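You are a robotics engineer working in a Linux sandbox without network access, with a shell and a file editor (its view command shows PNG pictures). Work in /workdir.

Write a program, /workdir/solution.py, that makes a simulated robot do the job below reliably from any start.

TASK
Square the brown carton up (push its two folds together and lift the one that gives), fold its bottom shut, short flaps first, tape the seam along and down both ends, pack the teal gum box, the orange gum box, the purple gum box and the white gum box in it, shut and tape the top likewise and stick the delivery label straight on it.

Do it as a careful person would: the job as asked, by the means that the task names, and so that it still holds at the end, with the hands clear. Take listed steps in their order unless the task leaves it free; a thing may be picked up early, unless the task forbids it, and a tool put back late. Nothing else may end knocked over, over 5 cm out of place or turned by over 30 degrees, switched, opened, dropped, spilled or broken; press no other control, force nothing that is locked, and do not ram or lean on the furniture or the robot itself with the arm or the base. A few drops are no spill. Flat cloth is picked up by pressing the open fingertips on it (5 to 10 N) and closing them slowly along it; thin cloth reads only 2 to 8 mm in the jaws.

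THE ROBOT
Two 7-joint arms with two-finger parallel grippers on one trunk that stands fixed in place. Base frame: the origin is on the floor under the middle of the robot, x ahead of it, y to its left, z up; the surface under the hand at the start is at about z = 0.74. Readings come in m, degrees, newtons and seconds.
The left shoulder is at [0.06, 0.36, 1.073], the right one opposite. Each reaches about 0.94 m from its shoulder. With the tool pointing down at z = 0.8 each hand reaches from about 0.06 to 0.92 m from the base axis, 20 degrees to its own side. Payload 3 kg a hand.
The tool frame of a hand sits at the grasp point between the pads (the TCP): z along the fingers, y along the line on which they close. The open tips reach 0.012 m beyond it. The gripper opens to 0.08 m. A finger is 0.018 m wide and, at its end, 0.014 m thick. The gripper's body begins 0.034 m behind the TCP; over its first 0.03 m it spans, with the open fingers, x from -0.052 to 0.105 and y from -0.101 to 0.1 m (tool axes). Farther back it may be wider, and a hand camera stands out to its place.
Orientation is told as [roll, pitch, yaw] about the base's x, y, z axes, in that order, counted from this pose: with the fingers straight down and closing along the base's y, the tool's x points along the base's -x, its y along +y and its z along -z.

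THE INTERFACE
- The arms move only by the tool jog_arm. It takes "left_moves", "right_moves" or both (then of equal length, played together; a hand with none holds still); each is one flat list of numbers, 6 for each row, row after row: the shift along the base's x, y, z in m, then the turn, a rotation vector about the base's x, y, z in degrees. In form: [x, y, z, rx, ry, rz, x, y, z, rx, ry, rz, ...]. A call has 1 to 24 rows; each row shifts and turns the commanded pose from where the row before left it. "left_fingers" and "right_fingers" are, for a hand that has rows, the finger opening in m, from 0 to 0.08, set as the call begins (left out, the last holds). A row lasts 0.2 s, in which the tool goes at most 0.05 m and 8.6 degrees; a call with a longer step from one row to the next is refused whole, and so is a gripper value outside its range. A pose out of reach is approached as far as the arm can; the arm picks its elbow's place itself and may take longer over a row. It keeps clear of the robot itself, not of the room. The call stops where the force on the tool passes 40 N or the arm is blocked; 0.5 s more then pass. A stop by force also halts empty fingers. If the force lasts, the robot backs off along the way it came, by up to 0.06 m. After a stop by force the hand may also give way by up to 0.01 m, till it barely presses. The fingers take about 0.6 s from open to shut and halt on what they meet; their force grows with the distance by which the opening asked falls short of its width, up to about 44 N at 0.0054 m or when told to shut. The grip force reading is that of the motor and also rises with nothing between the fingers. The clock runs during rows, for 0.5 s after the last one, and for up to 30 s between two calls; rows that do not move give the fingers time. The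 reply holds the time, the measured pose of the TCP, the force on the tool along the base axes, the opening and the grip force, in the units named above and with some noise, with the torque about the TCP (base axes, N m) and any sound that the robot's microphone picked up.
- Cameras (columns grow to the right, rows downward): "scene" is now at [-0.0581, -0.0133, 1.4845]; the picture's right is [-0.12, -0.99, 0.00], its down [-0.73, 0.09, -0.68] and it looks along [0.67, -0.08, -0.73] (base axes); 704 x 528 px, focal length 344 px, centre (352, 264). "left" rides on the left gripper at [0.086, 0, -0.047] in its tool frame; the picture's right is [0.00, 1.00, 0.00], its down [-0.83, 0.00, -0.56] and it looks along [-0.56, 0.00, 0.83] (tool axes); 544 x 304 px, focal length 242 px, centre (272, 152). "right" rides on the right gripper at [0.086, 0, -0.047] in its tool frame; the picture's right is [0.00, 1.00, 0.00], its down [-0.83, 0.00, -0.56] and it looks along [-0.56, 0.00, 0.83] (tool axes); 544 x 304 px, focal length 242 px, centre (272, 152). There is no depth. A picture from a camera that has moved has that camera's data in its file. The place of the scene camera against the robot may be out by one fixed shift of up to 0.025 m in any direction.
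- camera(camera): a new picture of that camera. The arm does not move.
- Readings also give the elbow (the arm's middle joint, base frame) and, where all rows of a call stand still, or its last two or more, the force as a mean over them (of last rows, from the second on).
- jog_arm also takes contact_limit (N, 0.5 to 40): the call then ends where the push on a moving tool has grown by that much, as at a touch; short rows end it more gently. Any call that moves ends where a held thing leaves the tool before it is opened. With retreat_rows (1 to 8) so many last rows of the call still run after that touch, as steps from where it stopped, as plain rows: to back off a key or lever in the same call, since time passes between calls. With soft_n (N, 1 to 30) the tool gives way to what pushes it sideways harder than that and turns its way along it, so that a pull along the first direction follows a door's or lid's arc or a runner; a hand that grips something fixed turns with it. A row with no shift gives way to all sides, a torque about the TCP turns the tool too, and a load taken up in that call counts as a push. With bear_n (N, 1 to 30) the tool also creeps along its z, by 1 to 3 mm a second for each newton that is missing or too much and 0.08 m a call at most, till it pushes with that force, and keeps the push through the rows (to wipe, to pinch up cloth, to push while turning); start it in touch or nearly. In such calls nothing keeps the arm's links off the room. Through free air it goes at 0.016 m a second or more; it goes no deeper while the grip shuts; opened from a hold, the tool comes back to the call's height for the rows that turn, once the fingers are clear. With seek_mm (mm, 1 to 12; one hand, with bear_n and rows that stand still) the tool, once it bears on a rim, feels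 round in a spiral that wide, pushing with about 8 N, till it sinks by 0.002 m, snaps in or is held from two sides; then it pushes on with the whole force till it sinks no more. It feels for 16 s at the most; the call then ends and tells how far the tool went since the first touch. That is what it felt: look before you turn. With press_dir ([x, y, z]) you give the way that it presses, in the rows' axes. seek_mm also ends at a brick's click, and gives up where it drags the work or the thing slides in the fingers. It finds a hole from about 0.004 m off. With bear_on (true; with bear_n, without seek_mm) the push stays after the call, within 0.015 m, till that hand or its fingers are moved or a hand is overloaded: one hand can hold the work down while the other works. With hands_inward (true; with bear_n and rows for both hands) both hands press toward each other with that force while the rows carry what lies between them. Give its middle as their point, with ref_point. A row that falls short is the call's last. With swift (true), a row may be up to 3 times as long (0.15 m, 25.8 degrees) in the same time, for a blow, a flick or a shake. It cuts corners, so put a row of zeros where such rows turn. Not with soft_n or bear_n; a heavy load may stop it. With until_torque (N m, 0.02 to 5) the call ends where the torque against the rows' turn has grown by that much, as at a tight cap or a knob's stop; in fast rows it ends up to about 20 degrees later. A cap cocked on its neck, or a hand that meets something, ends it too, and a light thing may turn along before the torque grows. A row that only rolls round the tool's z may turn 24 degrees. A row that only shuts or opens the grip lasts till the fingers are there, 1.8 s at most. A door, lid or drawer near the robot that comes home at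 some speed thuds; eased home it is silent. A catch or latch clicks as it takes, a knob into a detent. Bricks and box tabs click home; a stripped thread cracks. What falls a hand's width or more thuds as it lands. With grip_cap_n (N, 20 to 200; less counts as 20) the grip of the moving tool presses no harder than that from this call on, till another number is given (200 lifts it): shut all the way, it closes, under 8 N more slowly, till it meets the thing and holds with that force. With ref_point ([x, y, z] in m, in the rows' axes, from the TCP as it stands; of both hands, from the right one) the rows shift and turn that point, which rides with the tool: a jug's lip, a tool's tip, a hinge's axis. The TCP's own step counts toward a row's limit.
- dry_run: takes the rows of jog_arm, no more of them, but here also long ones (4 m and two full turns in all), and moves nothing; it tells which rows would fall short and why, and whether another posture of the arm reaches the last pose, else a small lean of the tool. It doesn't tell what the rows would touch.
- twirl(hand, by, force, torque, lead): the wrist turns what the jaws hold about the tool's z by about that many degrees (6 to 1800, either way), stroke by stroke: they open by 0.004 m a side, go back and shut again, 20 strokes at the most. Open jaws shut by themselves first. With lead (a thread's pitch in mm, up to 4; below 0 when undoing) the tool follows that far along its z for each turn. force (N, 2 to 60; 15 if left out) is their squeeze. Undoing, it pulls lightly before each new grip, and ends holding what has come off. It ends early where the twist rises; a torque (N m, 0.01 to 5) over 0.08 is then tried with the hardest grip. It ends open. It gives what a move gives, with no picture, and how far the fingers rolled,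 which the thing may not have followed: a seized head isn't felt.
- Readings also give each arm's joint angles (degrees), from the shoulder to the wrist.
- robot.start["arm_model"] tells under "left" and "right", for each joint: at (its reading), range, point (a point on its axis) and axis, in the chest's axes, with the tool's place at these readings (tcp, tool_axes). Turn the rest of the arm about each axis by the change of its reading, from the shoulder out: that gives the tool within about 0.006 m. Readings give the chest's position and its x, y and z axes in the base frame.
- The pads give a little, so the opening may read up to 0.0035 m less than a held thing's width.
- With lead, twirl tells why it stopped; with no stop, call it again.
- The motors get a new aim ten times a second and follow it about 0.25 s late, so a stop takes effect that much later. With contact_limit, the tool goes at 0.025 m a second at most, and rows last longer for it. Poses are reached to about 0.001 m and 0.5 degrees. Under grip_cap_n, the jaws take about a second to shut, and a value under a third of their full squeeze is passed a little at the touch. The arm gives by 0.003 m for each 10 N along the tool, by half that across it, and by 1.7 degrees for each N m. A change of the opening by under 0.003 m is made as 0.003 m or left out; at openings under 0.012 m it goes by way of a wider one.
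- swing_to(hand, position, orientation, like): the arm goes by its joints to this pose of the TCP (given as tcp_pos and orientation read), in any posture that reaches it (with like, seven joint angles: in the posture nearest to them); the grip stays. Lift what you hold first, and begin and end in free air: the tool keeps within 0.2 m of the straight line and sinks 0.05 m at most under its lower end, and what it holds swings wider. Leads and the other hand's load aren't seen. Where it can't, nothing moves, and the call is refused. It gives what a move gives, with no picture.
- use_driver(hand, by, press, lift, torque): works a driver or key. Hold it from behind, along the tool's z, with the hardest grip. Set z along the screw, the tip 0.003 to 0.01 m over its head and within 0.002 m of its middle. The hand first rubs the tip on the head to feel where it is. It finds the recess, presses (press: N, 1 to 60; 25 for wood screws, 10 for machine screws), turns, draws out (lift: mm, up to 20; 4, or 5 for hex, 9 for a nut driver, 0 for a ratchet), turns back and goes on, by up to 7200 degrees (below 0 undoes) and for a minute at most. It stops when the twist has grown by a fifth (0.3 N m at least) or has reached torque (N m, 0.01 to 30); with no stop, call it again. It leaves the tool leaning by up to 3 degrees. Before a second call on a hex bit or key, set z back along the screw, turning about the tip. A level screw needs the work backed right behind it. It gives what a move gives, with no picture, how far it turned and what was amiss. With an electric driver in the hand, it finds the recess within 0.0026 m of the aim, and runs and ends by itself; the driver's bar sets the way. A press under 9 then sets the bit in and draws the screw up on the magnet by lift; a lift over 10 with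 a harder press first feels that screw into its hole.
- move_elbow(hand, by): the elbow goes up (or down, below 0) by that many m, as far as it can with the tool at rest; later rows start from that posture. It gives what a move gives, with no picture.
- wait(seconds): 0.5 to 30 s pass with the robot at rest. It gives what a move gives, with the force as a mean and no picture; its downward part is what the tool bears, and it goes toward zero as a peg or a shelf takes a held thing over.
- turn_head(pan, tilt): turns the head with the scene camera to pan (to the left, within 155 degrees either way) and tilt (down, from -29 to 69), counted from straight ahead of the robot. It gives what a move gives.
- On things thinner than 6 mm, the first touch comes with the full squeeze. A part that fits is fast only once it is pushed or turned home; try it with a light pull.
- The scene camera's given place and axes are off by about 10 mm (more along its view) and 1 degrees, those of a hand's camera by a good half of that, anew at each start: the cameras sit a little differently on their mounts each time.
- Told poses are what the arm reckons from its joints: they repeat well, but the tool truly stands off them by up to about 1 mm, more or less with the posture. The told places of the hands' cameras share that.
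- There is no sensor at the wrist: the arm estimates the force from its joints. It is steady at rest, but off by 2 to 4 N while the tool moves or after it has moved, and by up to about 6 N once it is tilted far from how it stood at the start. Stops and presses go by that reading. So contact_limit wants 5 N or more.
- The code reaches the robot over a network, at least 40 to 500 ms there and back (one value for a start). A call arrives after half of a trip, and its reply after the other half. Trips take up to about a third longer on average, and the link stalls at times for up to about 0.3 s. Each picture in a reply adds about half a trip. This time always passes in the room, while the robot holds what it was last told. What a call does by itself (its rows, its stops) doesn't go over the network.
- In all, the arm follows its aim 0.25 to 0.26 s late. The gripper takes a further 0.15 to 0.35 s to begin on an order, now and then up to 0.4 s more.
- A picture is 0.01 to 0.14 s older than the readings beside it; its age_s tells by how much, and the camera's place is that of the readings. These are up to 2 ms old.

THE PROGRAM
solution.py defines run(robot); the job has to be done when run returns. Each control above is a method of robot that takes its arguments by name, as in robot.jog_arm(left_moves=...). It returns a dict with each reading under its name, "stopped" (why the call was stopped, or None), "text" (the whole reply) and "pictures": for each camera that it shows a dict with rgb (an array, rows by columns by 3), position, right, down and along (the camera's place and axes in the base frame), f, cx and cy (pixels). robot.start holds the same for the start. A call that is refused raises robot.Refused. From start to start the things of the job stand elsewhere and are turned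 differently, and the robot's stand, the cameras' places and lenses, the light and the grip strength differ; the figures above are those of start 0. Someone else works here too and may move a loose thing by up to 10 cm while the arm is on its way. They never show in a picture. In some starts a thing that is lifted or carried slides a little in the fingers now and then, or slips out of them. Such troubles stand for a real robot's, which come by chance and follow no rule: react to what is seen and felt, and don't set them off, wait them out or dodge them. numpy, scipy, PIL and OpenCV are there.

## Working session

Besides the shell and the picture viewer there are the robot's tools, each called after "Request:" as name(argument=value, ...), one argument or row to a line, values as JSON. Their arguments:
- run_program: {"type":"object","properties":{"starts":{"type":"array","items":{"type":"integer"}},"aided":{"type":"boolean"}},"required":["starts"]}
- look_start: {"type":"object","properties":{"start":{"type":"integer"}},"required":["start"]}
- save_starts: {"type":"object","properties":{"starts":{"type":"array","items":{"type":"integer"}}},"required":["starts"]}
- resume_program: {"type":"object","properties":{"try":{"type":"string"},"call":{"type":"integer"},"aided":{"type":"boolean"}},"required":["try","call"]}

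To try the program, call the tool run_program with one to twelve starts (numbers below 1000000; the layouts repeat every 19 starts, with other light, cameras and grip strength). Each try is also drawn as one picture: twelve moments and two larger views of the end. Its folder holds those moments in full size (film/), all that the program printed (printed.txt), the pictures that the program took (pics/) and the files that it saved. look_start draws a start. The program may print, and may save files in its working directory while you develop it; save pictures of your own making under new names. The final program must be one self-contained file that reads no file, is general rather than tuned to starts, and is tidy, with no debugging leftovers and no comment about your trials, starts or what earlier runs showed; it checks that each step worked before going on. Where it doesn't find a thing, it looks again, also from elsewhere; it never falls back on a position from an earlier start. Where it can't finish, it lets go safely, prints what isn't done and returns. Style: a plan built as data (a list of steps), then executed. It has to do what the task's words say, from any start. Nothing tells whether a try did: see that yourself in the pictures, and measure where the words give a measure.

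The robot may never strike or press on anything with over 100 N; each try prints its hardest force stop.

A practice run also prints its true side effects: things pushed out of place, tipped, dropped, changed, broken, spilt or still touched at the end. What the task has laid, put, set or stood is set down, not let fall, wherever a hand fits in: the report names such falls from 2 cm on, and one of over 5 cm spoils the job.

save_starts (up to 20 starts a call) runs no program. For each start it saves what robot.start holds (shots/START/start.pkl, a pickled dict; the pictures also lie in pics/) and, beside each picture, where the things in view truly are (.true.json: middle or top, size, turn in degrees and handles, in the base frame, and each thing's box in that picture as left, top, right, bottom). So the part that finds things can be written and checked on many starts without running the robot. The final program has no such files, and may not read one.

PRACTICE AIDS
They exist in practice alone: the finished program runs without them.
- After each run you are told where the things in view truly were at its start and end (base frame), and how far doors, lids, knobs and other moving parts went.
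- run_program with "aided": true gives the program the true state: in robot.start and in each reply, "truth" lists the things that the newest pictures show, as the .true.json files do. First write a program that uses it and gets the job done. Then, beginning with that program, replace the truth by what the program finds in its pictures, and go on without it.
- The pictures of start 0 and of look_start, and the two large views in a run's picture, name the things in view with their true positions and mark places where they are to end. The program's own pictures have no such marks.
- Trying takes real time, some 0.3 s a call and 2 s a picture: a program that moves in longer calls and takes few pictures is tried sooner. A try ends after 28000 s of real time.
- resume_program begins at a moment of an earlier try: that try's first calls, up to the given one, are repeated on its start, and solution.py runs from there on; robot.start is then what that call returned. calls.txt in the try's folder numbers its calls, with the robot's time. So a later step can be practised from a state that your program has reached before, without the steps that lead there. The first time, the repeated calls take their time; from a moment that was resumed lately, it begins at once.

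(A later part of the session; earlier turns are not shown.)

Request:
run_program(
  starts=[47,48,49,50,51,52,53,54,55,56,57,58],
  aided=false,
)

```text
start 47: the program ran to its end; ended at 1037 s after 502 calls; force stops 0; side effects: none; picture: runs/062_start47/film.png
truly, at the start (base frame, m): teal gum box middle [0.691, 0.133, 0.758], turned -77.0 degrees; brown carton inside top [0.726, -0.16, 0.806], turned 151.0 degrees; orange gum box middle [0.64, 0.239, 0.758], turned 3.0 degrees; purple gum box middle [0.718, 0.045, 0.758], turned 127.0 degrees; white gum box middle [0.792, 0.189, 0.758], turned 115.0 degrees; delivery label middle [0.89, 0.161, 0.815], turned -63.0 degrees; white lead middle [0.691, 0.38, 0.743]; brown carton back top flap middle [0.558, -0.207, 0.75], turned to 0.0 degrees (shut 90.0, open 0.0); brown carton back wall middle [0.596, -0.136, 0.75], turned to 178.0 degrees (shut 90.0, open 0.0); brown carton front top flap middle [0.667, -0.267, 0.742], turned to 0.0 degrees (shut 90.0, open 0.0); brown carton left top flap middle [0.698, -0.279, 0.748], turned to 0.0 degrees (shut 90.0, open 0.0); brown carton back bottom flap middle [0.635, -0.066, 0.75], turned to 0.0 degrees (shut 90.0, open 0.0); brown carton left wall middle [0.734, -0.212, 0.748], turned to 2.0 degrees (shut 90.0, open 0.0); brown carton right bottom flap middle [0.604, -0.054, 0.744], turned to -0.0 degrees (shut 90.0, open 0.0); red tape gun middle [0.672, -0.393, 0.769], turned -6.0 degrees; white plug middle [0.809, 0.332, 0.746], turned -90.0 degrees
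truly, at the end (base frame, m): brown carton middle [0.511, -0.035, 0.79], turned 5.0 degrees; delivery label middle [0.516, -0.065, 0.84], turned -83.0 degrees; brown carton left top flap middle [0.455, -0.102, 0.834], turned to 89.8 degrees (shut 90.0, open 0.0); brown carton back top flap middle [0.526, -0.13, 0.838], turned to 90.1 degrees (shut 90.0, open 0.0); brown carton front top flap middle [0.514, -0.066, 0.838], turned to 90.2 degrees (shut 90.0, open 0.0); brown carton right top flap middle [0.584, -0.094, 0.834], turned to 89.8 degrees (shut 90.0, open 0.0); brown carton left wall middle [0.423, -0.107, 0.79], turned to 86.9 degrees (shut 90.0, open 0.0); brown carton back wall middle [0.528, -0.162, 0.79], turned to 93.1 degrees (shut 90.0, open 0.0); brown carton right wall middle [0.616, -0.09, 0.79], turned to 86.9 degrees (shut 90.0, open 0.0)
truly, parts that move: brown carton back top flap turns from 90 (shut) to 0 (open) degrees: 0 at the start, -97.3 to 90.4 on the way, 90.1 at the end; brown carton back wall turns from 90 (shut) to 0 (open) degrees: 178 at the start, 45 to 178 on the way, 93.1 at the end; brown carton front top flap turns from 90 (shut) to 0 (open) degrees: 0 at the start, -96 to 90.4 on the way, 90.2 at the end; brown carton left top flap turns from 90 (shut) to 0 (open) degrees: 0 at the start, 0 to 99.4 on the way, 89.8 at the end; brown carton back bottom flap turns from 90 (shut) to 0 (open) degrees: 0 at the start, 0 to 90.4 on the way, 90 at the end; brown carton left wall turns from 90 (shut) to 0 (open) degrees: 2 at the start, 2 to 135 on the way, 86.9 at the end; brown carton right bottom flap turns from 90 (shut) to 0 (open) degrees: -0 at the start, -0 to 151.3 on the way, 89.7 at the end; brown carton front bottom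 flap turns from 90 (shut) to 0 (open) degrees: 0 at the start, -1.3 to 90.4 on the way, 90.3 at the end
The carton is packed, taped and labelled.

start 48: the program ran to its end; ended at 1220 s after 487 calls; force stops 0; side effects: none; picture: runs/062_start48/film.png
truly, at the start (base frame, m): brown carton middle [0.68, -0.236, 0.742], turned -87.0 degrees; teal gum box middle [0.611, -0.035, 0.758], turned 137.0 degrees; brown carton inside top [0.638, -0.238, 0.806], turned -87.0 degrees; orange gum box middle [0.476, -0.154, 0.758], turned -167.0 degrees; purple gum box middle [0.727, -0.064, 0.758], turned 32.0 degrees; white gum box middle [0.702, 0.04, 0.758], turned 87.0 degrees; delivery label middle [0.795, 0.062, 0.815], turned -86.0 degrees; white lead middle [0.641, 0.23, 0.743]; white plug middle [0.759, 0.182, 0.746], turned -90.0 degrees; brown carton back bottom flap middle [0.606, -0.364, 0.75], turned to 0.0 degrees (shut 90.0, open 0.0); brown carton front bottom flap middle [0.6, -0.24, 0.742], turned to 0.0 degrees (shut 90.0, open 0.0); label feeder middle [0.838, 0.065, 0.777], turned -86.0 degrees; brown carton left bottom flap middle [0.603, -0.207, 0.748], turned to 0.0 degrees (shut 90.0, open 0.0); white plug middle [0.759, 0.278, 0.746], turned -90.0 degrees; brown carton back wall middle [0.686, -0.361, 0.75], turned to 178.0 degrees (shut 90.0, open 0.0); brown carton left wall middle [0.679, -0.203, 0.748], turned to 2.0 degrees (shut 90.0, open 0.0)
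truly, at the end (base frame, m): brown carton middle [0.511, -0.072, 0.79], turned 5.0 degrees; delivery label middle [0.52, -0.101, 0.84], turned -85.0 degrees; brown carton left top flap middle [0.455, -0.139, 0.834], turned to 89.8 degrees (shut 90.0, open 0.0); brown carton front top flap middle [0.514, -0.103, 0.838], turned to 90.2 degrees (shut 90.0, open 0.0); brown carton back top flap middle [0.526, -0.167, 0.838], turned to 90.0 degrees (shut 90.0, open 0.0); brown carton left wall middle [0.423, -0.144, 0.79], turned to 86.9 degrees (shut 90.0, open 0.0); brown carton back wall middle [0.528, -0.199, 0.79], turned to 93.1 degrees (shut 90.0, open 0.0); brown carton right wall middle [0.616, -0.127, 0.79], turned to 86.9 degrees (shut 90.0, open 0.0); white lead middle [0.641, 0.23, 0.743]
truly, parts that move: brown carton back bottom flap turns from 90 (shut) to 0 (open) degrees: 0 at the start, 0 to 90.4 on the way, 90 at the end; brown carton front bottom flap turns from 90 (shut) to 0 (open) degrees: 0 at the start, -1.2 to 90.4 on the way, 90 at the end; brown carton left bottom flap turns from 90 (shut) to 0 (open) degrees: 0 at the start, 0 to 150.5 on the way, 89.6 at the end; brown carton back wall turns from 90 (shut) to 0 (open) degrees: 178 at the start, 45 to 178 on the way, 93.1 at the end; brown carton left wall turns from 90 (shut) to 0 (open) degrees: 2 at the start, 2 to 135 on the way, 86.9 at the end; brown carton back top flap turns from 90 (shut) to 0 (open) degrees: 0 at the start, -96.9 to 90.4 on the way, 90 at the end; brown carton left top flap turns from 90 (shut) to 0 (open) degrees: 0 at the start, 0 to 97.6 on the way, 89.8 at the end; brown carton front top flap turns from 90 (shut) to 0 (open) degrees: 0 at the start, -97.5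 to 90.4 on the way, 90.2 at the end
The carton is packed, taped and labelled.

start 49: the program ran to its end; ended at 1016 s after 504 calls; force stops 0; side effects: none; picture: runs/062_start49/film.png
truly, at the start (base frame, m): brown carton middle [0.75, -0.124, 0.742], turned -123.0 degrees; teal gum box middle [0.616, 0.138, 0.758], turned -108.0 degrees; brown carton inside top [0.714, -0.102, 0.806], turned -123.0 degrees; orange gum box middle [0.725, 0.163, 0.758], turned -61.0 degrees; purple gum box middle [0.61, 0.052, 0.758], turned -125.0 degrees; white gum box middle [0.766, 0.067, 0.758], turned -142.0 degrees; delivery label middle [0.859, 0.079, 0.815], turned -96.0 degrees; brown carton back bottom flap middle [0.615, -0.186, 0.75], turned to 0.0 degrees (shut 90.0, open 0.0); white lead middle [0.691, 0.28, 0.743]; brown carton back wall middle [0.682, -0.229, 0.75], turned to 178.0 degrees (shut 90.0, open 0.0); brown carton front bottom flap middle [0.682, -0.081, 0.742], turned to 0.0 degrees (shut 90.0, open 0.0); brown carton left bottom flap middle [0.703, -0.056, 0.748], turned to 0.0 degrees (shut 90.0, open 0.0); white plug middle [0.809, 0.232, 0.746], turned -90.0 degrees; brown carton back top flap middle [0.75, -0.273, 0.75], turned to 0.0 degrees (shut 90.0, open 0.0); brown carton left wall middle [0.767, -0.097, 0.748], turned to 2.0 degrees (shut 90.0, open 0.0); white plug middle [0.809, 0.328, 0.746], turned -90.0 degrees
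truly, at the end (base frame, m): brown carton middle [0.514, -0.053, 0.79], turned 5.0 degrees; delivery label middle [0.519, -0.082, 0.84], turned -85.0 degrees; brown carton left top flap middle [0.458, -0.12, 0.834], turned to 89.8 degrees (shut 90.0, open 0.0); brown carton back top flap middle [0.529, -0.148, 0.838], turned to 90.1 degrees (shut 90.0, open 0.0); brown carton front top flap middle [0.517, -0.084, 0.838], turned to 90.2 degrees (shut 90.0, open 0.0); brown carton right top flap middle [0.588, -0.112, 0.834], turned to 89.8 degrees (shut 90.0, open 0.0); brown carton left wall middle [0.426, -0.125, 0.79], turned to 87.0 degrees (shut 90.0, open 0.0); brown carton back wall middle [0.532, -0.18, 0.79], turned to 93.0 degrees (shut 90.0, open 0.0); brown carton right wall middle [0.619, -0.108, 0.79], turned to 87.0 degrees (shut 90.0, open 0.0)
truly, parts that move: brown carton back bottom flap turns from 90 (shut) to 0 (open) degrees: 0 at the start, 0 to 90.4 on the way, 90 at the end; brown carton back wall turns from 90 (shut) to 0 (open) degrees: 178 at the start, 45 to 178 on the way, 93 at the end; brown carton front bottom flap turns from 90 (shut) to 0 (open) degrees: 0 at the start, -1.1 to 90.4 on the way, 90 at the end; brown carton left bottom flap turns from 90 (shut) to 0 (open) degrees: 0 at the start, 0 to 150.3 on the way, 89.6 at the end; brown carton back top flap turns from 90 (shut) to 0 (open) degrees: 0 at the start, -97.6 to 90.4 on the way, 90.1 at the end; brown carton left wall turns from 90 (shut) to 0 (open) degrees: 2 at the start, 2 to 135 on the way, 87 at the end; brown carton right bottom flap turns from 90 (shut) to 0 (open) degrees: -0 at the start, -0 to 151.2 on the way, 89.7 at the end; brown carton right wall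 turns from 90 (shut) to 0 (open) degrees: 2 at the start, 2 to 91 on the way, 87 at the end
set the gum boxes aside: the grip is not as wide as it should be
set the gum boxes aside: the teal gum box was not where it should be
The carton is packed, taped and labelled.

start 50: the program ran to its end; ended at 1232 s after 576 calls; force stops 0; side effects: none; picture: runs/062_start50/film.png
truly, at the start (base frame, m): teal gum box middle [0.551, 0.181, 0.758], turned -148.0 degrees; brown carton inside top [0.462, -0.178, 0.806], turned -103.0 degrees; orange gum box middle [0.712, -0.143, 0.758], turned 179.0 degrees; purple gum box middle [0.425, 0.114, 0.758], turned -144.0 degrees; white gum box middle [0.624, 0.057, 0.758], turned -74.0 degrees; delivery label middle [0.799, 0.067, 0.815], turned -87.0 degrees; brown carton back wall middle [0.474, -0.309, 0.75], turned to 178.0 degrees (shut 90.0, open 0.0); brown carton back top flap middle [0.552, -0.328, 0.75], turned to 0.0 degrees (shut 90.0, open 0.0); brown carton back bottom flap middle [0.396, -0.291, 0.75], turned to 0.0 degrees (shut 90.0, open 0.0); brown carton front top flap middle [0.58, -0.206, 0.742], turned to 0.0 degrees (shut 90.0, open 0.0); brown carton left wall middle [0.51, -0.156, 0.748], turned to 2.0 degrees (shut 90.0, open 0.0); brown carton left top flap middle [0.584, -0.174, 0.748], turned to 0.0 degrees (shut 90.0, open 0.0); brown carton front bottom flap middle [0.425, -0.17, 0.742], turned to 0.0 degrees (shut 90.0, open 0.0); white plug middle [0.709, 0.232, 0.746], turned -90.0 degrees; white lead middle [0.591, 0.28, 0.743]; brown carton left bottom flap middle [0.436, -0.139, 0.748], turned to 0.0 degrees (shut 90.0, open 0.0)
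truly, at the end (base frame, m): brown carton middle [0.514, -0.067, 0.79], turned 5.0 degrees; delivery label middle [0.517, -0.099, 0.84], turned -85.0 degrees; brown carton left top flap middle [0.457, -0.135, 0.834], turned to 89.8 degrees (shut 90.0, open 0.0); brown carton front top flap middle [0.517, -0.099, 0.838], turned to 90.2 degrees (shut 90.0, open 0.0); brown carton back top flap middle [0.528, -0.163, 0.838], turned to 90.1 degrees (shut 90.0, open 0.0); brown carton right top flap middle [0.587, -0.127, 0.834], turned to 89.9 degrees (shut 90.0, open 0.0); brown carton left wall middle [0.426, -0.139, 0.79], turned to 87.1 degrees (shut 90.0, open 0.0); brown carton back wall middle [0.53, -0.195, 0.79], turned to 92.9 degrees (shut 90.0, open 0.0); brown carton right wall middle [0.619, -0.123, 0.79], turned to 87.1 degrees (shut 90.0, open 0.0); white lead middle [0.591, 0.28, 0.743]
truly, parts that move: brown carton back wall turns from 90 (shut) to 0 (open) degrees: 178 at the start, 45 to 178 on the way, 92.9 at the end; brown carton back top flap turns from 90 (shut) to 0 (open) degrees: 0 at the start, -96.8 to 90.4 on the way, 90.1 at the end; brown carton back bottom flap turns from 90 (shut) to 0 (open) degrees: 0 at the start, 0 to 90.4 on the way, 90 at the end; brown carton front top flap turns from 90 (shut) to 0 (open) degrees: 0 at the start, -97.6 to 90.4 on the way, 90.2 at the end; brown carton left wall turns from 90 (shut) to 0 (open) degrees: 2 at the start, 2 to 135 on the way, 87.1 at the end; brown carton left top flap turns from 90 (shut) to 0 (open) degrees: 0 at the start, 0 to 99.3 on the way, 89.8 at the end; brown carton front bottom flap turns from 90 (shut) to 0 (open) degrees: 0 at the start, -1.4 to 90.4 on the way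, 90 at the end; brown carton left bottom flap turns from 90 (shut) to 0 (open) degrees: 0 at the start, 0 to 151.6 on the way, 89.6 at the end
set the gum boxes aside: stopped in row 3 (left hand): the held thing left the tool; the commanded pose is now the measured one
pack the orange gum box: stopped in row 4 (left hand): the held thing left the tool; the commanded pose is now the measured one
pack the purple gum box: the grip is not as wide as it should be
pack the purple gum box: the purple gum box was not where it should be
The carton is packed, taped and labelled.

start 51: the program ran to its end; ended at 955 s after 482 calls; force stops 0; side effects: none; picture: runs/062_start51/film.png
truly, at the start (base frame, m): brown carton middle [0.7, -0.077, 0.742], turned -79.0 degrees; teal gum box middle [0.531, 0.064, 0.758], turned 66.0 degrees; brown carton inside top [0.659, -0.085, 0.806], turned -79.0 degrees; orange gum box middle [0.667, 0.172, 0.758], turned 166.0 degrees; purple gum box middle [0.53, 0.178, 0.758], turned 89.0 degrees; white gum box middle [0.598, 0.288, 0.758], turned 7.0 degrees; delivery label middle [0.757, 0.162, 0.815], turned -72.0 degrees; brown carton left bottom flap middle [0.619, -0.06, 0.748], turned to 0.0 degrees (shut 90.0, open 0.0); brown carton front bottom flap middle [0.622, -0.092, 0.742], turned to 0.0 degrees (shut 90.0, open 0.0); brown carton back bottom flap middle [0.645, -0.215, 0.75], turned to 0.0 degrees (shut 90.0, open 0.0); brown carton left wall middle [0.694, -0.045, 0.748], turned to 2.0 degrees (shut 90.0, open 0.0); brown carton back wall middle [0.724, -0.2, 0.75], turned to 178.0 degrees (shut 90.0, open 0.0); white lead middle [0.691, 0.38, 0.743]; brown carton left top flap middle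 [0.769, -0.031, 0.748], turned to 0.0 degrees (shut 90.0, open 0.0); brown carton front top flap middle [0.779, -0.062, 0.742], turned to 0.0 degrees (shut 90.0, open 0.0); brown carton back top flap middle [0.802, -0.185, 0.75], turned to 0.0 degrees (shut 90.0, open 0.0)
truly, at the end (base frame, m): brown carton middle [0.513, -0.034, 0.79], turned 5.0 degrees; delivery label middle [0.52, -0.063, 0.84], turned -84.0 degrees; brown carton left top flap middle [0.458, -0.102, 0.834], turned to 89.8 degrees (shut 90.0, open 0.0); brown carton back top flap middle [0.529, -0.129, 0.838], turned to 90.1 degrees (shut 90.0, open 0.0); brown carton front top flap middle [0.516, -0.066, 0.838], turned to 90.2 degrees (shut 90.0, open 0.0); brown carton left wall middle [0.426, -0.106, 0.79], turned to 86.9 degrees (shut 90.0, open 0.0); brown carton back wall middle [0.532, -0.161, 0.79], turned to 93.1 degrees (shut 90.0, open 0.0); brown carton right wall middle [0.619, -0.089, 0.79], turned to 86.9 degrees (shut 90.0, open 0.0)
truly, parts that move: brown carton left bottom flap turns from 90 (shut) to 0 (open) degrees: 0 at the start, 0 to 149.5 on the way, 89.6 at the end; brown carton front bottom flap turns from 90 (shut) to 0 (open) degrees: 0 at the start, -1.1 to 90.4 on the way, 90 at the end; brown carton back bottom flap turns from 90 (shut) to 0 (open) degrees: 0 at the start, 0 to 90.4 on the way, 90 at the end; brown carton left wall turns from 90 (shut) to 0 (open) degrees: 2 at the start, 2 to 135 on the way, 86.9 at the end; brown carton back wall turns from 90 (shut) to 0 (open) degrees: 178 at the start, 45 to 178 on the way, 93.1 at the end; brown carton left top flap turns from 90 (shut) to 0 (open) degrees: 0 at the start, 0 to 98.3 on the way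, 89.8 at the end; brown carton front top flap turns from 90 (shut) to 0 (open) degrees: 0 at the start, -97.2 to 90.4 on the way, 90.2 at the end; brown carton back top flap turns from 90 (shut) to 0 (open) degrees: 0 at the start, -96.5 to 90.4 on the way, 90.1 at the end
The carton is packed, taped and labelled.

start 52: the program ran to its end; ended at 1233 s after 588 calls; force stops 0; side effects: none; picture: runs/062_start52/film.png
truly, at the start (base frame, m): brown carton middle [0.556, -0.103, 0.742], turned -78.0 degrees; teal gum box middle [0.56, 0.111, 0.758], turned -51.0 degrees; brown carton inside top [0.515, -0.112, 0.806], turned -78.0 degrees; orange gum box middle [0.689, 0.175, 0.758], turned 62.0 degrees; purple gum box middle [0.672, 0.269, 0.758], turned 65.0 degrees; white gum box middle [0.44, 0.262, 0.758], turned 14.0 degrees; delivery label middle [0.791, 0.141, 0.815], turned -92.0 degrees; brown carton back top flap middle [0.661, -0.209, 0.75], turned to 0.0 degrees (shut 90.0, open 0.0); brown carton back wall middle [0.582, -0.225, 0.75], turned to 178.0 degrees (shut 90.0, open 0.0); brown carton front top flap middle [0.634, -0.087, 0.742], turned to 0.0 degrees (shut 90.0, open 0.0); brown carton back bottom flap middle [0.504, -0.242, 0.75], turned to 0.0 degrees (shut 90.0, open 0.0); brown carton left top flap middle [0.624, -0.055, 0.748], turned to 0.0 degrees (shut 90.0, open 0.0); brown carton left wall middle [0.549, -0.071, 0.748], turned to 2.0 degrees (shut 90.0, open 0.0); brown carton front bottom flap middle [0.478, -0.12, 0.742], turned to 0.0 degrees (shut 90.0, open 0.0); brown carton left bottom flap middle [0.475, -0.087, 0.748], turned to 0.0 degrees (shut 90.0, open 0.0); red tape gun middle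 [0.665, -0.417, 0.769], turned -4.0 degrees
truly, at the end (base frame, m): brown carton middle [0.51, -0.035, 0.79], turned 5.0 degrees; delivery label middle [0.519, -0.065, 0.84], turned -84.0 degrees; brown carton left top flap middle [0.454, -0.103, 0.834], turned to 89.8 degrees (shut 90.0, open 0.0); brown carton back top flap middle [0.525, -0.13, 0.838], turned to 90.1 degrees (shut 90.0, open 0.0); brown carton front top flap middle [0.513, -0.067, 0.838], turned to 90.2 degrees (shut 90.0, open 0.0); brown carton left wall middle [0.422, -0.107, 0.79], turned to 87.0 degrees (shut 90.0, open 0.0); brown carton back wall middle [0.528, -0.162, 0.79], turned to 93.0 degrees (shut 90.0, open 0.0); brown carton right wall middle [0.615, -0.09, 0.79], turned to 87.0 degrees (shut 90.0, open 0.0)
truly, parts that move: brown carton back top flap turns from 90 (shut) to 0 (open) degrees: 0 at the start, -97.7 to 90.4 on the way, 90.1 at the end; brown carton back wall turns from 90 (shut) to 0 (open) degrees: 178 at the start, 45 to 178 on the way, 93 at the end; brown carton front top flap turns from 90 (shut) to 0 (open) degrees: 0 at the start, -96.9 to 90.4 on the way, 90.2 at the end; brown carton back bottom flap turns from 90 (shut) to 0 (open) degrees: 0 at the start, 0 to 90.4 on the way, 90 at the end; brown carton left top flap turns from 90 (shut) to 0 (open) degrees: 0 at the start, 0 to 97.9 on the way, 89.8 at the end; brown carton left wall turns from 90 (shut) to 0 (open) degrees: 2 at the start, 2 to 135 on the way, 87 at the end; brown carton front bottom flap turns from 90 (shut) to 0 (open) degrees: 0 at the start, -1.3 to 90.4 on the way, 90 at the end; brown carton left bottom flap turns from 90 (shut) to 0 (open) degrees: 0 at the start,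 0 to 151.3 on the way, 89.6 at the end
set the gum boxes aside: stopped in row 7 (left hand): the held thing left the tool; the commanded pose is now the measured one
set the gum boxes aside: the white gum box was not where it should be
set the gum boxes aside: the grip is not as wide as it should be
set the gum boxes aside: the white gum box was not where it should be
pack the purple gum box: stopped in row 3 (left hand): the held thing left the tool; the commanded pose is now the measured one
The carton is packed, taped and labelled.

start 53: the program ran to its end; ended at 1102 s after 551 calls; force stops 0; side effects: none; picture: runs/062_start53/film.png
truly, at the start (base frame, m): brown carton middle [0.537, -0.195, 0.742], turned -132.0 degrees; teal gum box middle [0.627, 0.037, 0.758], turned -77.0 degrees; brown carton inside top [0.505, -0.166, 0.806], turned -132.0 degrees; orange gum box middle [0.447, 0.019, 0.758], turned -176.0 degrees; purple gum box middle [0.721, -0.071, 0.758], turned -13.0 degrees; white gum box middle [0.684, 0.129, 0.758], turned -41.0 degrees; delivery label middle [0.758, 0.083, 0.815], turned -91.0 degrees; brown carton back top flap middle [0.513, -0.341, 0.75], turned to 0.0 degrees (shut 90.0, open 0.0); brown carton front top flap middle [0.596, -0.248, 0.742], turned to 0.0 degrees (shut 90.0, open 0.0); brown carton left top flap middle [0.615, -0.221, 0.748], turned to 0.0 degrees (shut 90.0, open 0.0); brown carton back wall middle [0.453, -0.287, 0.75], turned to 178.0 degrees (shut 90.0, open 0.0); brown carton left wall middle [0.559, -0.17, 0.748], turned to 2.0 degrees (shut 90.0, open 0.0); brown carton back bottom flap middle [0.394, -0.234, 0.75], turned to 0.0 degrees (shut 90.0, open 0.0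); brown carton front bottom flap middle [0.477, -0.141, 0.742], turned to 0.0 degrees (shut 90.0, open 0.0); brown carton left bottom flap middle [0.502, -0.119, 0.748], turned to 0.0 degrees (shut 90.0, open 0.0); red tape gun middle [0.57, -0.493, 0.769], turned 1.0 degrees
truly, at the end (base frame, m): brown carton middle [0.514, -0.051, 0.79], turned 5.0 degrees; delivery label middle [0.522, -0.082, 0.84], turned -83.0 degrees; brown carton left top flap middle [0.457, -0.118, 0.834], turned to 89.9 degrees (shut 90.0, open 0.0); brown carton back top flap middle [0.528, -0.146, 0.838], turned to 90.1 degrees (shut 90.0, open 0.0); brown carton front top flap middle [0.516, -0.082, 0.838], turned to 90.2 degrees (shut 90.0, open 0.0); brown carton right top flap middle [0.587, -0.11, 0.834], turned to 89.9 degrees (shut 90.0, open 0.0); brown carton left wall middle [0.426, -0.123, 0.79], turned to 86.9 degrees (shut 90.0, open 0.0); brown carton back wall middle [0.531, -0.178, 0.79], turned to 93.1 degrees (shut 90.0, open 0.0); brown carton right wall middle [0.619, -0.106, 0.79], turned to 86.9 degrees (shut 90.0, open 0.0); white lead middle [0.591, 0.28, 0.743]
truly, parts that move: brown carton back top flap turns from 90 (shut) to 0 (open) degrees: 0 at the start, -96.6 to 90.4 on the way, 90.1 at the end; brown carton front top flap turns from 90 (shut) to 0 (open) degrees: 0 at the start, -97.5 to 90.4 on the way, 90.2 at the end; brown carton left top flap turns from 90 (shut) to 0 (open) degrees: 0 at the start, 0 to 96.8 on the way, 89.9 at the end; brown carton back wall turns from 90 (shut) to 0 (open) degrees: 178 at the start, 45 to 178 on the way, 93.1 at the end; brown carton left wall turns from 90 (shut) to 0 (open) degrees: 2 at the start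, 2 to 135 on the way, 86.9 at the end; brown carton back bottom flap turns from 90 (shut) to 0 (open) degrees: 0 at the start, 0 to 90.4 on the way, 90 at the end; brown carton front bottom flap turns from 90 (shut) to 0 (open) degrees: 0 at the start, -1.2 to 90.4 on the way, 90 at the end; brown carton left bottom flap turns from 90 (shut) to 0 (open) degrees: 0 at the start, 0 to 148.8 on the way, 89.6 at the end
set the gum boxes aside: stopped in row 6 (left hand): the held thing left the tool; the commanded pose is now the measured one
set the gum boxes aside: the purple gum box was not where it should be
pack the white gum box: the grip is not as wide as it should be
pack the white gum box: the white gum box was not where it should be
The carton is packed, taped and labelled.

start 54: the program ran to its end; ended at 1976 s after 912 calls; force stops 17, the hardest at 49 N; side effects: none; picture: runs/062_start54/film.png
truly, at the start (base frame, m): brown carton middle [0.63, -0.23, 0.742], turned -131.0 degrees; teal gum box middle [0.632, -0.036, 0.758], turned 142.0 degrees; brown carton inside top [0.599, -0.202, 0.806], turned -131.0 degrees; orange gum box middle [0.473, -0.06, 0.758], turned -27.0 degrees; purple gum box middle [0.784, -0.092, 0.758], turned 39.0 degrees; white gum box middle [0.63, 0.096, 0.758], turned 113.0 degrees; delivery label middle [0.771, 0.043, 0.815], turned -91.0 degrees; brown carton back wall middle [0.548, -0.324, 0.75], turned to 178.0 degrees (shut 90.0, open 0.0); white lead middle [0.641, 0.28, 0.743]; brown carton back bottom flap middle [0.488, -0.272, 0.75], turned to 0.0 degrees (shut 90.0, open 0.0); brown carton back top flap middle [0.609, -0.377, 0.75], turned to 0.0 degrees (shut 90.0, open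 0.0); white plug middle [0.759, 0.232, 0.746], turned -90.0 degrees; white plug middle [0.759, 0.328, 0.746], turned -90.0 degrees; label feeder middle [0.814, 0.042, 0.777], turned -91.0 degrees; brown carton front bottom flap middle [0.57, -0.177, 0.742], turned to 0.0 degrees (shut 90.0, open 0.0); brown carton front top flap middle [0.691, -0.282, 0.742], turned to 0.0 degrees (shut 90.0, open 0.0)
truly, at the end (base frame, m): brown carton middle [0.514, -0.091, 0.79], turned 5.0 degrees; delivery label middle [0.518, -0.12, 0.84], turned -85.0 degrees; brown carton left top flap middle [0.458, -0.159, 0.834], turned to 89.8 degrees (shut 90.0, open 0.0); brown carton front top flap middle [0.516, -0.123, 0.838], turned to 90.2 degrees (shut 90.0, open 0.0); brown carton back top flap middle [0.528, -0.186, 0.838], turned to 90.0 degrees (shut 90.0, open 0.0); brown carton right top flap middle [0.587, -0.15, 0.834], turned to 89.8 degrees (shut 90.0, open 0.0); brown carton left wall middle [0.426, -0.163, 0.79], turned to 87.0 degrees (shut 90.0, open 0.0); brown carton back wall middle [0.531, -0.218, 0.79], turned to 93.0 degrees (shut 90.0, open 0.0); brown carton right wall middle [0.619, -0.146, 0.79], turned to 87.0 degrees (shut 90.0, open 0.0)
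truly, parts that move: brown carton back wall turns from 90 (shut) to 0 (open) degrees: 178 at the start, 45 to 178 on the way, 93 at the end; brown carton back bottom flap turns from 90 (shut) to 0 (open) degrees: 0 at the start, 0 to 90.4 on the way, 90 at the end; brown carton back top flap turns from 90 (shut) to 0 (open) degrees: 0 at the start, -98.1 to 90.4 on the way, 90 at the end; brown carton front bottom flap turns from 90 (shut) to 0 (open) degrees: 0 at the start, -1 to 90.4 on the way, 90 at the end; brown carton front top flap turns from 90 (shut) to 0 (open) degrees: 0 at the start, -97.2 to 90.4 on the way, 90.2 at the end; brown carton left bottom flap turns from 90 (shut) to 0 (open) degrees: 0 at the start, 0 to 151.4 on the way, 89.6 at the end; brown carton left wall turns from 90 (shut) to 0 (open) degrees: 2 at the start, 2 to 135 on the way, 87 at the end; brown carton left top flap turns from 90 (shut) to 0 (open) degrees: 0 at the start, 0 to 99 on the way, 89.8 at the end
set the gum boxes aside: stopped in row 1 (left hand): the held thing left the tool; the commanded pose is now the measured one
tape the bottom: stopped in row 5 (right hand): the held thing left the tool; the commanded pose is now the measured one
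put the tape gun back: stopped in row 7 (right hand): the force on the tool passed its limit at 40 N (the readings are from after the stop); the commanded pose is now the measured one
put the tape gun back: stopped in row 5 (right hand): the force on the tool passed its limit at 46 N (the readings are from after the stop); the commanded pose is now the measured one
put the tape gun back: stopped in row 5 (right hand): the force on the tool passed its limit at 45 N (the readings are from after the stop); the commanded pose is now the measured one
put the tape gun back: stopped in row 7 (right hand): the force on the tool passed its limit at 40 N (the readings are from after the stop); the commanded pose is now the measured one
put the tape gun back: stopped in row 7 (right hand): the force on the tool passed its limit at 40 N (the readings are from after the stop); the commanded pose is now the measured one
put the tape gun back: stopped in row 7 (right hand): the force on the tool passed its limit at 40 N (the readings are from after the stop); the commanded pose is now the measured one
put the tape gun back: stopped in row 7 (right hand): the force on the tool passed its limit at 40 N (the readings are from after the stop); the commanded pose is now the measured one
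put the tape gun back: stopped in row 5 (right hand): the force on the tool passed its limit at 49 N (the readings are from after the stop); the commanded pose is now the measured one
pack the purple gum box: stopped in row 8 (left hand): the held thing left the tool; the commanded pose is now the measured one
pack the white gum box: the grip is not as wide as it should be
pack the white gum box: the white gum box was not where it should be
pack the white gum box: stopped in row 4 (left hand): the held thing left the tool; the commanded pose is now the measured one
tape the top: the hand felt nothing where the carton should be
tape the top: stopped in row 6 (right hand): the held thing left the tool; the commanded pose is now the measured one
Not done: put the tape gun back

start 55: the program ran to its end; ended at 1771 s after 804 calls; force stops 16, the hardest at 47 N; side effects: none; picture: runs/062_start55/film.png
truly, at the start (base frame, m): brown carton middle [0.611, -0.124, 0.742], turned -116.0 degrees; teal gum box middle [0.486, 0.103, 0.758], turned 31.0 degrees; brown carton inside top [0.573, -0.105, 0.806], turned -116.0 degrees; orange gum box middle [0.414, 0.202, 0.758], turned 131.0 degrees; purple gum box middle [0.671, 0.092, 0.758], turned 29.0 degrees; white gum box middle [0.533, 0.204, 0.758], turned -15.0 degrees; delivery label middle [0.798, 0.111, 0.815], turned -103.0 degrees; white lead middle [0.591, 0.33, 0.743]; white plug middle [0.709, 0.282, 0.746], turned -90.0 degrees; white plug middle [0.709, 0.378, 0.746], turned -90.0 degrees; brown carton left bottom flap middle [0.557, -0.061, 0.748], turned to 0.0 degrees (shut 90.0, open 0.0); brown carton front bottom flap middle [0.539, -0.088, 0.742], turned to 0.0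 degrees (shut 90.0, open 0.0); brown carton back bottom flap middle [0.483, -0.2, 0.75], turned to 0.0 degrees (shut 90.0, open 0.0); brown carton left wall middle [0.625, -0.094, 0.748], turned to 2.0 degrees (shut 90.0, open 0.0); brown carton back wall middle [0.555, -0.236, 0.75], turned to 178.0 degrees (shut 90.0, open 0.0); green plug middle [0.709, 0.442, 0.746], turned -90.0 degrees
truly, at the end (base frame, m): brown carton middle [0.511, -0.034, 0.79], turned 5.0 degrees; delivery label middle [0.521, -0.064, 0.84], turned -85.0 degrees; brown carton left top flap middle [0.455, -0.102, 0.834], turned to 89.8 degrees (shut 90.0, open 0.0); brown carton back top flap middle [0.526, -0.13, 0.838], turned to 90.1 degrees (shut 90.0, open 0.0); brown carton front top flap middle [0.514, -0.066, 0.838], turned to 90.2 degrees (shut 90.0, open 0.0); brown carton left wall middle [0.423, -0.106, 0.79], turned to 86.9 degrees (shut 90.0, open 0.0); brown carton back wall middle [0.528, -0.162, 0.79], turned to 93.1 degrees (shut 90.0, open 0.0); brown carton right wall middle [0.616, -0.09, 0.79], turned to 86.9 degrees (shut 90.0, open 0.0)
truly, parts that move: brown carton left bottom flap turns from 90 (shut) to 0 (open) degrees: 0 at the start, 0 to 150.5 on the way, 89.6 at the end; brown carton front bottom flap turns from 90 (shut) to 0 (open) degrees: 0 at the start, -1.2 to 90.4 on the way, 90 at the end; brown carton back bottom flap turns from 90 (shut) to 0 (open) degrees: 0 at the start, 0 to 90.4 on the way, 90 at the end; brown carton left wall turns from 90 (shut) to 0 (open) degrees: 2 at the start, 2 to 135 on the way, 86.9 at the end; brown carton back wall turns from 90 (shut) to 0 (open) degrees: 178 at the start, 45 to 178 on the way, 93.1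 at the end; brown carton back top flap turns from 90 (shut) to 0 (open) degrees: 0 at the start, -98.2 to 90.4 on the way, 90.1 at the end; brown carton front top flap turns from 90 (shut) to 0 (open) degrees: 0 at the start, -96.2 to 90.4 on the way, 90.2 at the end; brown carton right bottom flap turns from 90 (shut) to 0 (open) degrees: -0 at the start, -0 to 151.1 on the way, 89.7 at the end
tape the bottom: stopped in row 5 (right hand): the held thing left the tool; the commanded pose is now the measured one
put the tape gun back: stopped in row 5 (right hand): the force on the tool passed its limit at 44 N (the readings are from after the stop); the commanded pose is now the measured one
put the tape gun back: stopped in row 4 (right hand): the force on the tool passed its limit at 45 N (the readings are from after the stop); the commanded pose is now the measured one
put the tape gun back: stopped in row 4 (right hand): the force on the tool passed its limit at 47 N (the readings are from after the stop); the commanded pose is now the measured one
put the tape gun back: stopped in row 5 (right hand): the force on the tool passed its limit at 42 N (the readings are from after the stop); the commanded pose is now the measured one
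put the tape gun back: stopped in row 4 (right hand): the force on the tool passed its limit at 43 N (the readings are from after the stop); the commanded pose is now the measured one
put the tape gun back: stopped in row 7 (right hand): the force on the tool passed its limit at 40 N (the readings are from after the stop); the commanded pose is now the measured one
put the tape gun back: stopped in row 8 (right hand): the held thing left the tool; the commanded pose is now the measured one
The carton is packed, taped and labelled.

start 56: the program ran to its end; ended at 1089 s after 504 calls; force stops 0; side effects: none; picture: runs/062_start56/film.png
truly, at the start (base frame, m): brown carton middle [0.66, -0.2, 0.742], turned -89.0 degrees; teal gum box middle [0.751, 0.148, 0.758], turned 80.0 degrees; brown carton inside top [0.618, -0.201, 0.806], turned -89.0 degrees; orange gum box middle [0.617, 0.149, 0.758], turned 44.0 degrees; purple gum box middle [0.609, 0.054, 0.758], turned 10.0 degrees; white gum box middle [0.477, -0.003, 0.758], turned -16.0 degrees; delivery label middle [0.735, 0.013, 0.815], turned -83.0 degrees; brown carton left bottom flap middle [0.583, -0.17, 0.748], turned to 0.0 degrees (shut 90.0, open 0.0); brown carton front bottom flap middle [0.58, -0.202, 0.742], turned to 0.0 degrees (shut 90.0, open 0.0); brown carton back bottom flap middle [0.583, -0.327, 0.75], turned to 0.0 degrees (shut 90.0, open 0.0); brown carton left wall middle [0.659, -0.168, 0.748], turned to 2.0 degrees (shut 90.0, open 0.0); white lead middle [0.641, 0.28, 0.743]; brown carton back wall middle [0.663, -0.325, 0.75], turned to 178.0 degrees (shut 90.0, open 0.0); white plug middle [0.759, 0.232, 0.746], turned -90.0 degrees; brown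 carton left top flap middle [0.735, -0.166, 0.748], turned to 0.0 degrees (shut 90.0, open 0.0); white plug middle [0.759, 0.328, 0.746], turned -90.0 degrees
truly, at the end (base frame, m): brown carton middle [0.511, -0.121, 0.79], turned 5.0 degrees; delivery label middle [0.521, -0.151, 0.84], turned -85.0 degrees; brown carton left top flap middle [0.455, -0.189, 0.834], turned to 89.8 degrees (shut 90.0, open 0.0); brown carton front top flap middle [0.514, -0.153, 0.838], turned to 90.2 degrees (shut 90.0, open 0.0); brown carton back top flap middle [0.526, -0.217, 0.838], turned to 90.0 degrees (shut 90.0, open 0.0); brown carton right top flap middle [0.585, -0.18, 0.834], turned to 89.8 degrees (shut 90.0, open 0.0); brown carton left wall middle [0.423, -0.194, 0.79], turned to 86.9 degrees (shut 90.0, open 0.0); brown carton back wall middle [0.529, -0.248, 0.79], turned to 93.1 degrees (shut 90.0, open 0.0); brown carton right wall middle [0.616, -0.176, 0.79], turned to 86.9 degrees (shut 90.0, open 0.0)
truly, parts that move: brown carton left bottom flap turns from 90 (shut) to 0 (open) degrees: 0 at the start, 0 to 150.6 on the way, 89.6 at the end; brown carton front bottom flap turns from 90 (shut) to 0 (open) degrees: 0 at the start, -1.1 to 90.4 on the way, 90 at the end; brown carton back bottom flap turns from 90 (shut) to 0 (open) degrees: 0 at the start, 0 to 90.4 on the way, 90 at the end; brown carton left wall turns from 90 (shut) to 0 (open) degrees: 2 at the start, 2 to 135 on the way, 86.9 at the end; brown carton back wall turns from 90 (shut) to 0 (open) degrees: 178 at the start, 45 to 178 on the way, 93.1 at the end; brown carton left top flap turns from 90 (shut) to 0 (open) degrees: 0 at the start, 0 to 97.1 on the way, 89.8 at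 the end; brown carton back top flap turns from 90 (shut) to 0 (open) degrees: 0 at the start, -97.6 to 90.4 on the way, 90 at the end; brown carton front top flap turns from 90 (shut) to 0 (open) degrees: 0 at the start, -97.4 to 90.4 on the way, 90.2 at the end
The carton is packed, taped and labelled.

start 57: the program ran to its end; ended at 1060 s after 508 calls; force stops 0; side effects: none; picture: runs/062_start57/film.png
truly, at the start (base frame, m): teal gum box middle [0.566, 0.024, 0.758], turned -92.0 degrees; brown carton inside top [0.511, -0.134, 0.806], turned -136.0 degrees; orange gum box middle [0.506, 0.109, 0.758], turned -76.0 degrees; purple gum box middle [0.671, 0.003, 0.758], turned -151.0 degrees; white gum box middle [0.635, 0.112, 0.758], turned -17.0 degrees; delivery label middle [0.764, 0.11, 0.815], turned -96.0 degrees; white lead middle [0.591, 0.28, 0.743]; white plug middle [0.709, 0.232, 0.746], turned -90.0 degrees; white plug middle [0.709, 0.328, 0.746], turned -90.0 degrees; brown carton back wall middle [0.451, -0.251, 0.75], turned to 178.0 degrees (shut 90.0, open 0.0); brown carton back bottom flap middle [0.395, -0.194, 0.75], turned to 0.0 degrees (shut 90.0, open 0.0); brown carton back top flap middle [0.507, -0.309, 0.75], turned to 0.0 degrees (shut 90.0, open 0.0); green plug middle [0.71, 0.392, 0.746], turned -90.0 degrees; brown carton left wall middle [0.564, -0.141, 0.748], turned to 2.0 degrees (shut 90.0, open 0.0); brown carton front bottom flap middle [0.484, -0.107, 0.742], turned to 0.0 degrees (shut 90.0, open 0.0); brown carton left bottom flap middle [0.51, -0.087, 0.748], turned to 0.0 degrees (shut 90.0, open 0.0)
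truly, at the end (base frame, m): brown carton middle [0.511, -0.034, 0.79], turned 5.0 degrees; delivery label middle [0.519, -0.066, 0.84], turned -86.0 degrees; brown carton left top flap middle [0.455, -0.102, 0.834], turned to 89.8 degrees (shut 90.0, open 0.0); brown carton back top flap middle [0.525, -0.13, 0.838], turned to 90.1 degrees (shut 90.0, open 0.0); brown carton front top flap middle [0.514, -0.066, 0.838], turned to 90.2 degrees (shut 90.0, open 0.0); brown carton left wall middle [0.423, -0.106, 0.79], turned to 86.9 degrees (shut 90.0, open 0.0); brown carton back wall middle [0.528, -0.162, 0.79], turned to 93.1 degrees (shut 90.0, open 0.0); brown carton right wall middle [0.616, -0.091, 0.79], turned to 86.9 degrees (shut 90.0, open 0.0); white lead middle [0.591, 0.28, 0.743]
truly, parts that move: brown carton back wall turns from 90 (shut) to 0 (open) degrees: 178 at the start, 45 to 178 on the way, 93.1 at the end; brown carton back bottom flap turns from 90 (shut) to 0 (open) degrees: 0 at the start, 0 to 90.4 on the way, 90 at the end; brown carton back top flap turns from 90 (shut) to 0 (open) degrees: 0 at the start, -96.4 to 90.4 on the way, 90.1 at the end; brown carton left wall turns from 90 (shut) to 0 (open) degrees: 2 at the start, 2 to 135 on the way, 86.9 at the end; brown carton front bottom flap turns from 90 (shut) to 0 (open) degrees: 0 at the start, -1.1 to 90.4 on the way, 90 at the end; brown carton left bottom flap turns from 90 (shut) to 0 (open) degrees: 0 at the start, 0 to 150 on the way, 89.6 at the end; brown carton left top flap turns from 90 (shut) to 0 (open) degrees: 0 at the start, 0 to 97.3 on the way, 89.8 at the end; brown carton front top flap turns from 90 (shut) to 0 (open) degrees: 0 at the start, -96.5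 to 90.4 on the way, 90.2 at the end
pack the white gum box: the grip is not as wide as it should be
pack the white gum box: the white gum box was not where it should be
The carton is packed, taped and labelled.

start 58: the program ran to its end; ended at 1054 s after 477 calls; force stops 0; side effects: none; picture: runs/062_start58/film.png
truly, at the start (base frame, m): teal gum box middle [0.686, 0.171, 0.758], turned 138.0 degrees; brown carton inside top [0.697, -0.058, 0.806], turned -105.0 degrees; orange gum box middle [0.575, 0.024, 0.758], turned 177.0 degrees; purple gum box middle [0.804, 0.109, 0.758], turned -92.0 degrees; white gum box middle [0.529, 0.204, 0.758], turned 27.0 degrees; delivery label middle [0.881, 0.177, 0.815], turned -82.0 degrees; brown carton back bottom flap middle [0.627, -0.168, 0.75], turned to 0.0 degrees (shut 90.0, open 0.0); brown carton right bottom flap middle [0.622, -0.2, 0.744], turned to -0.0 degrees (shut 90.0, open 0.0); brown carton front bottom flap middle [0.66, -0.048, 0.742], turned to 0.0 degrees (shut 90.0, open 0.0); brown carton back wall middle [0.704, -0.189, 0.75], turned to 178.0 degrees (shut 90.0, open 0.0); brown carton left bottom flap middle [0.672, -0.017, 0.748], turned to 0.0 degrees (shut 90.0, open 0.0); brown carton left wall middle [0.746, -0.037, 0.748], turned to 2.0 degrees (shut 90.0, open 0.0); red tape gun middle [0.652, -0.372, 0.769], turned -22.0 degrees; brown carton back top flap middle [0.782, -0.21, 0.75], turned to 0.0 degrees (shut 90.0, open 0.0); brown carton front top flap middle [0.815, -0.09, 0.742], turned to 0.0 degrees (shut 90.0, open 0.0); brown carton left top flap middle [0.819, -0.057, 0.748], turned to 0.0 degrees (shut 90.0, open 0.0)
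truly, at the end (base frame, m): brown carton middle [0.511, -0.032, 0.79], turned 5.0 degrees; delivery label middle [0.518, -0.063, 0.84], turned -84.0 degrees; brown carton left top flap middle [0.455, -0.1, 0.834], turned to 89.9 degrees (shut 90.0, open 0.0); brown carton back top flap middle [0.526, -0.128, 0.838], turned to 90.1 degrees (shut 90.0, open 0.0); brown carton front top flap middle [0.514, -0.064, 0.838], turned to 90.2 degrees (shut 90.0, open 0.0); brown carton left wall middle [0.423, -0.104, 0.79], turned to 86.9 degrees (shut 90.0, open 0.0); brown carton back wall middle [0.528, -0.16, 0.79], turned to 93.1 degrees (shut 90.0, open 0.0); brown carton right wall middle [0.616, -0.088, 0.79], turned to 86.9 degrees (shut 90.0, open 0.0)
truly, parts that move: brown carton back bottom flap turns from 90 (shut) to 0 (open) degrees: 0 at the start, 0 to 90.4 on the way, 90 at the end; brown carton right bottom flap turns from 90 (shut) to 0 (open) degrees: -0 at the start, -0 to 149 on the way, 89.7 at the end; brown carton front bottom flap turns from 90 (shut) to 0 (open) degrees: 0 at the start, -1.2 to 90.4 on the way, 90 at the end; brown carton back wall turns from 90 (shut) to 0 (open) degrees: 178 at the start, 45 to 178 on the way, 93.1 at the end; brown carton left bottom flap turns from 90 (shut) to 0 (open) degrees: 0 at the start, 0 to 150.7 on the way, 89.6 at the end; brown carton left wall turns from 90 (shut) to 0 (open) degrees: 2 at the start, 2 to 135 on the way, 86.9 at the end; brown carton back top flap turns from 90 (shut) to 0 (open) degrees: 0 at the start, -97.4 to 90.4 on the way, 90.1 at the end; brown carton front top flap turns from 90 (shut) to 0 (open) degrees: 0 at the start, -97.7 to 90.4 on the way, 90.2 at the end
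The carton is packed, taped and labelled.
```

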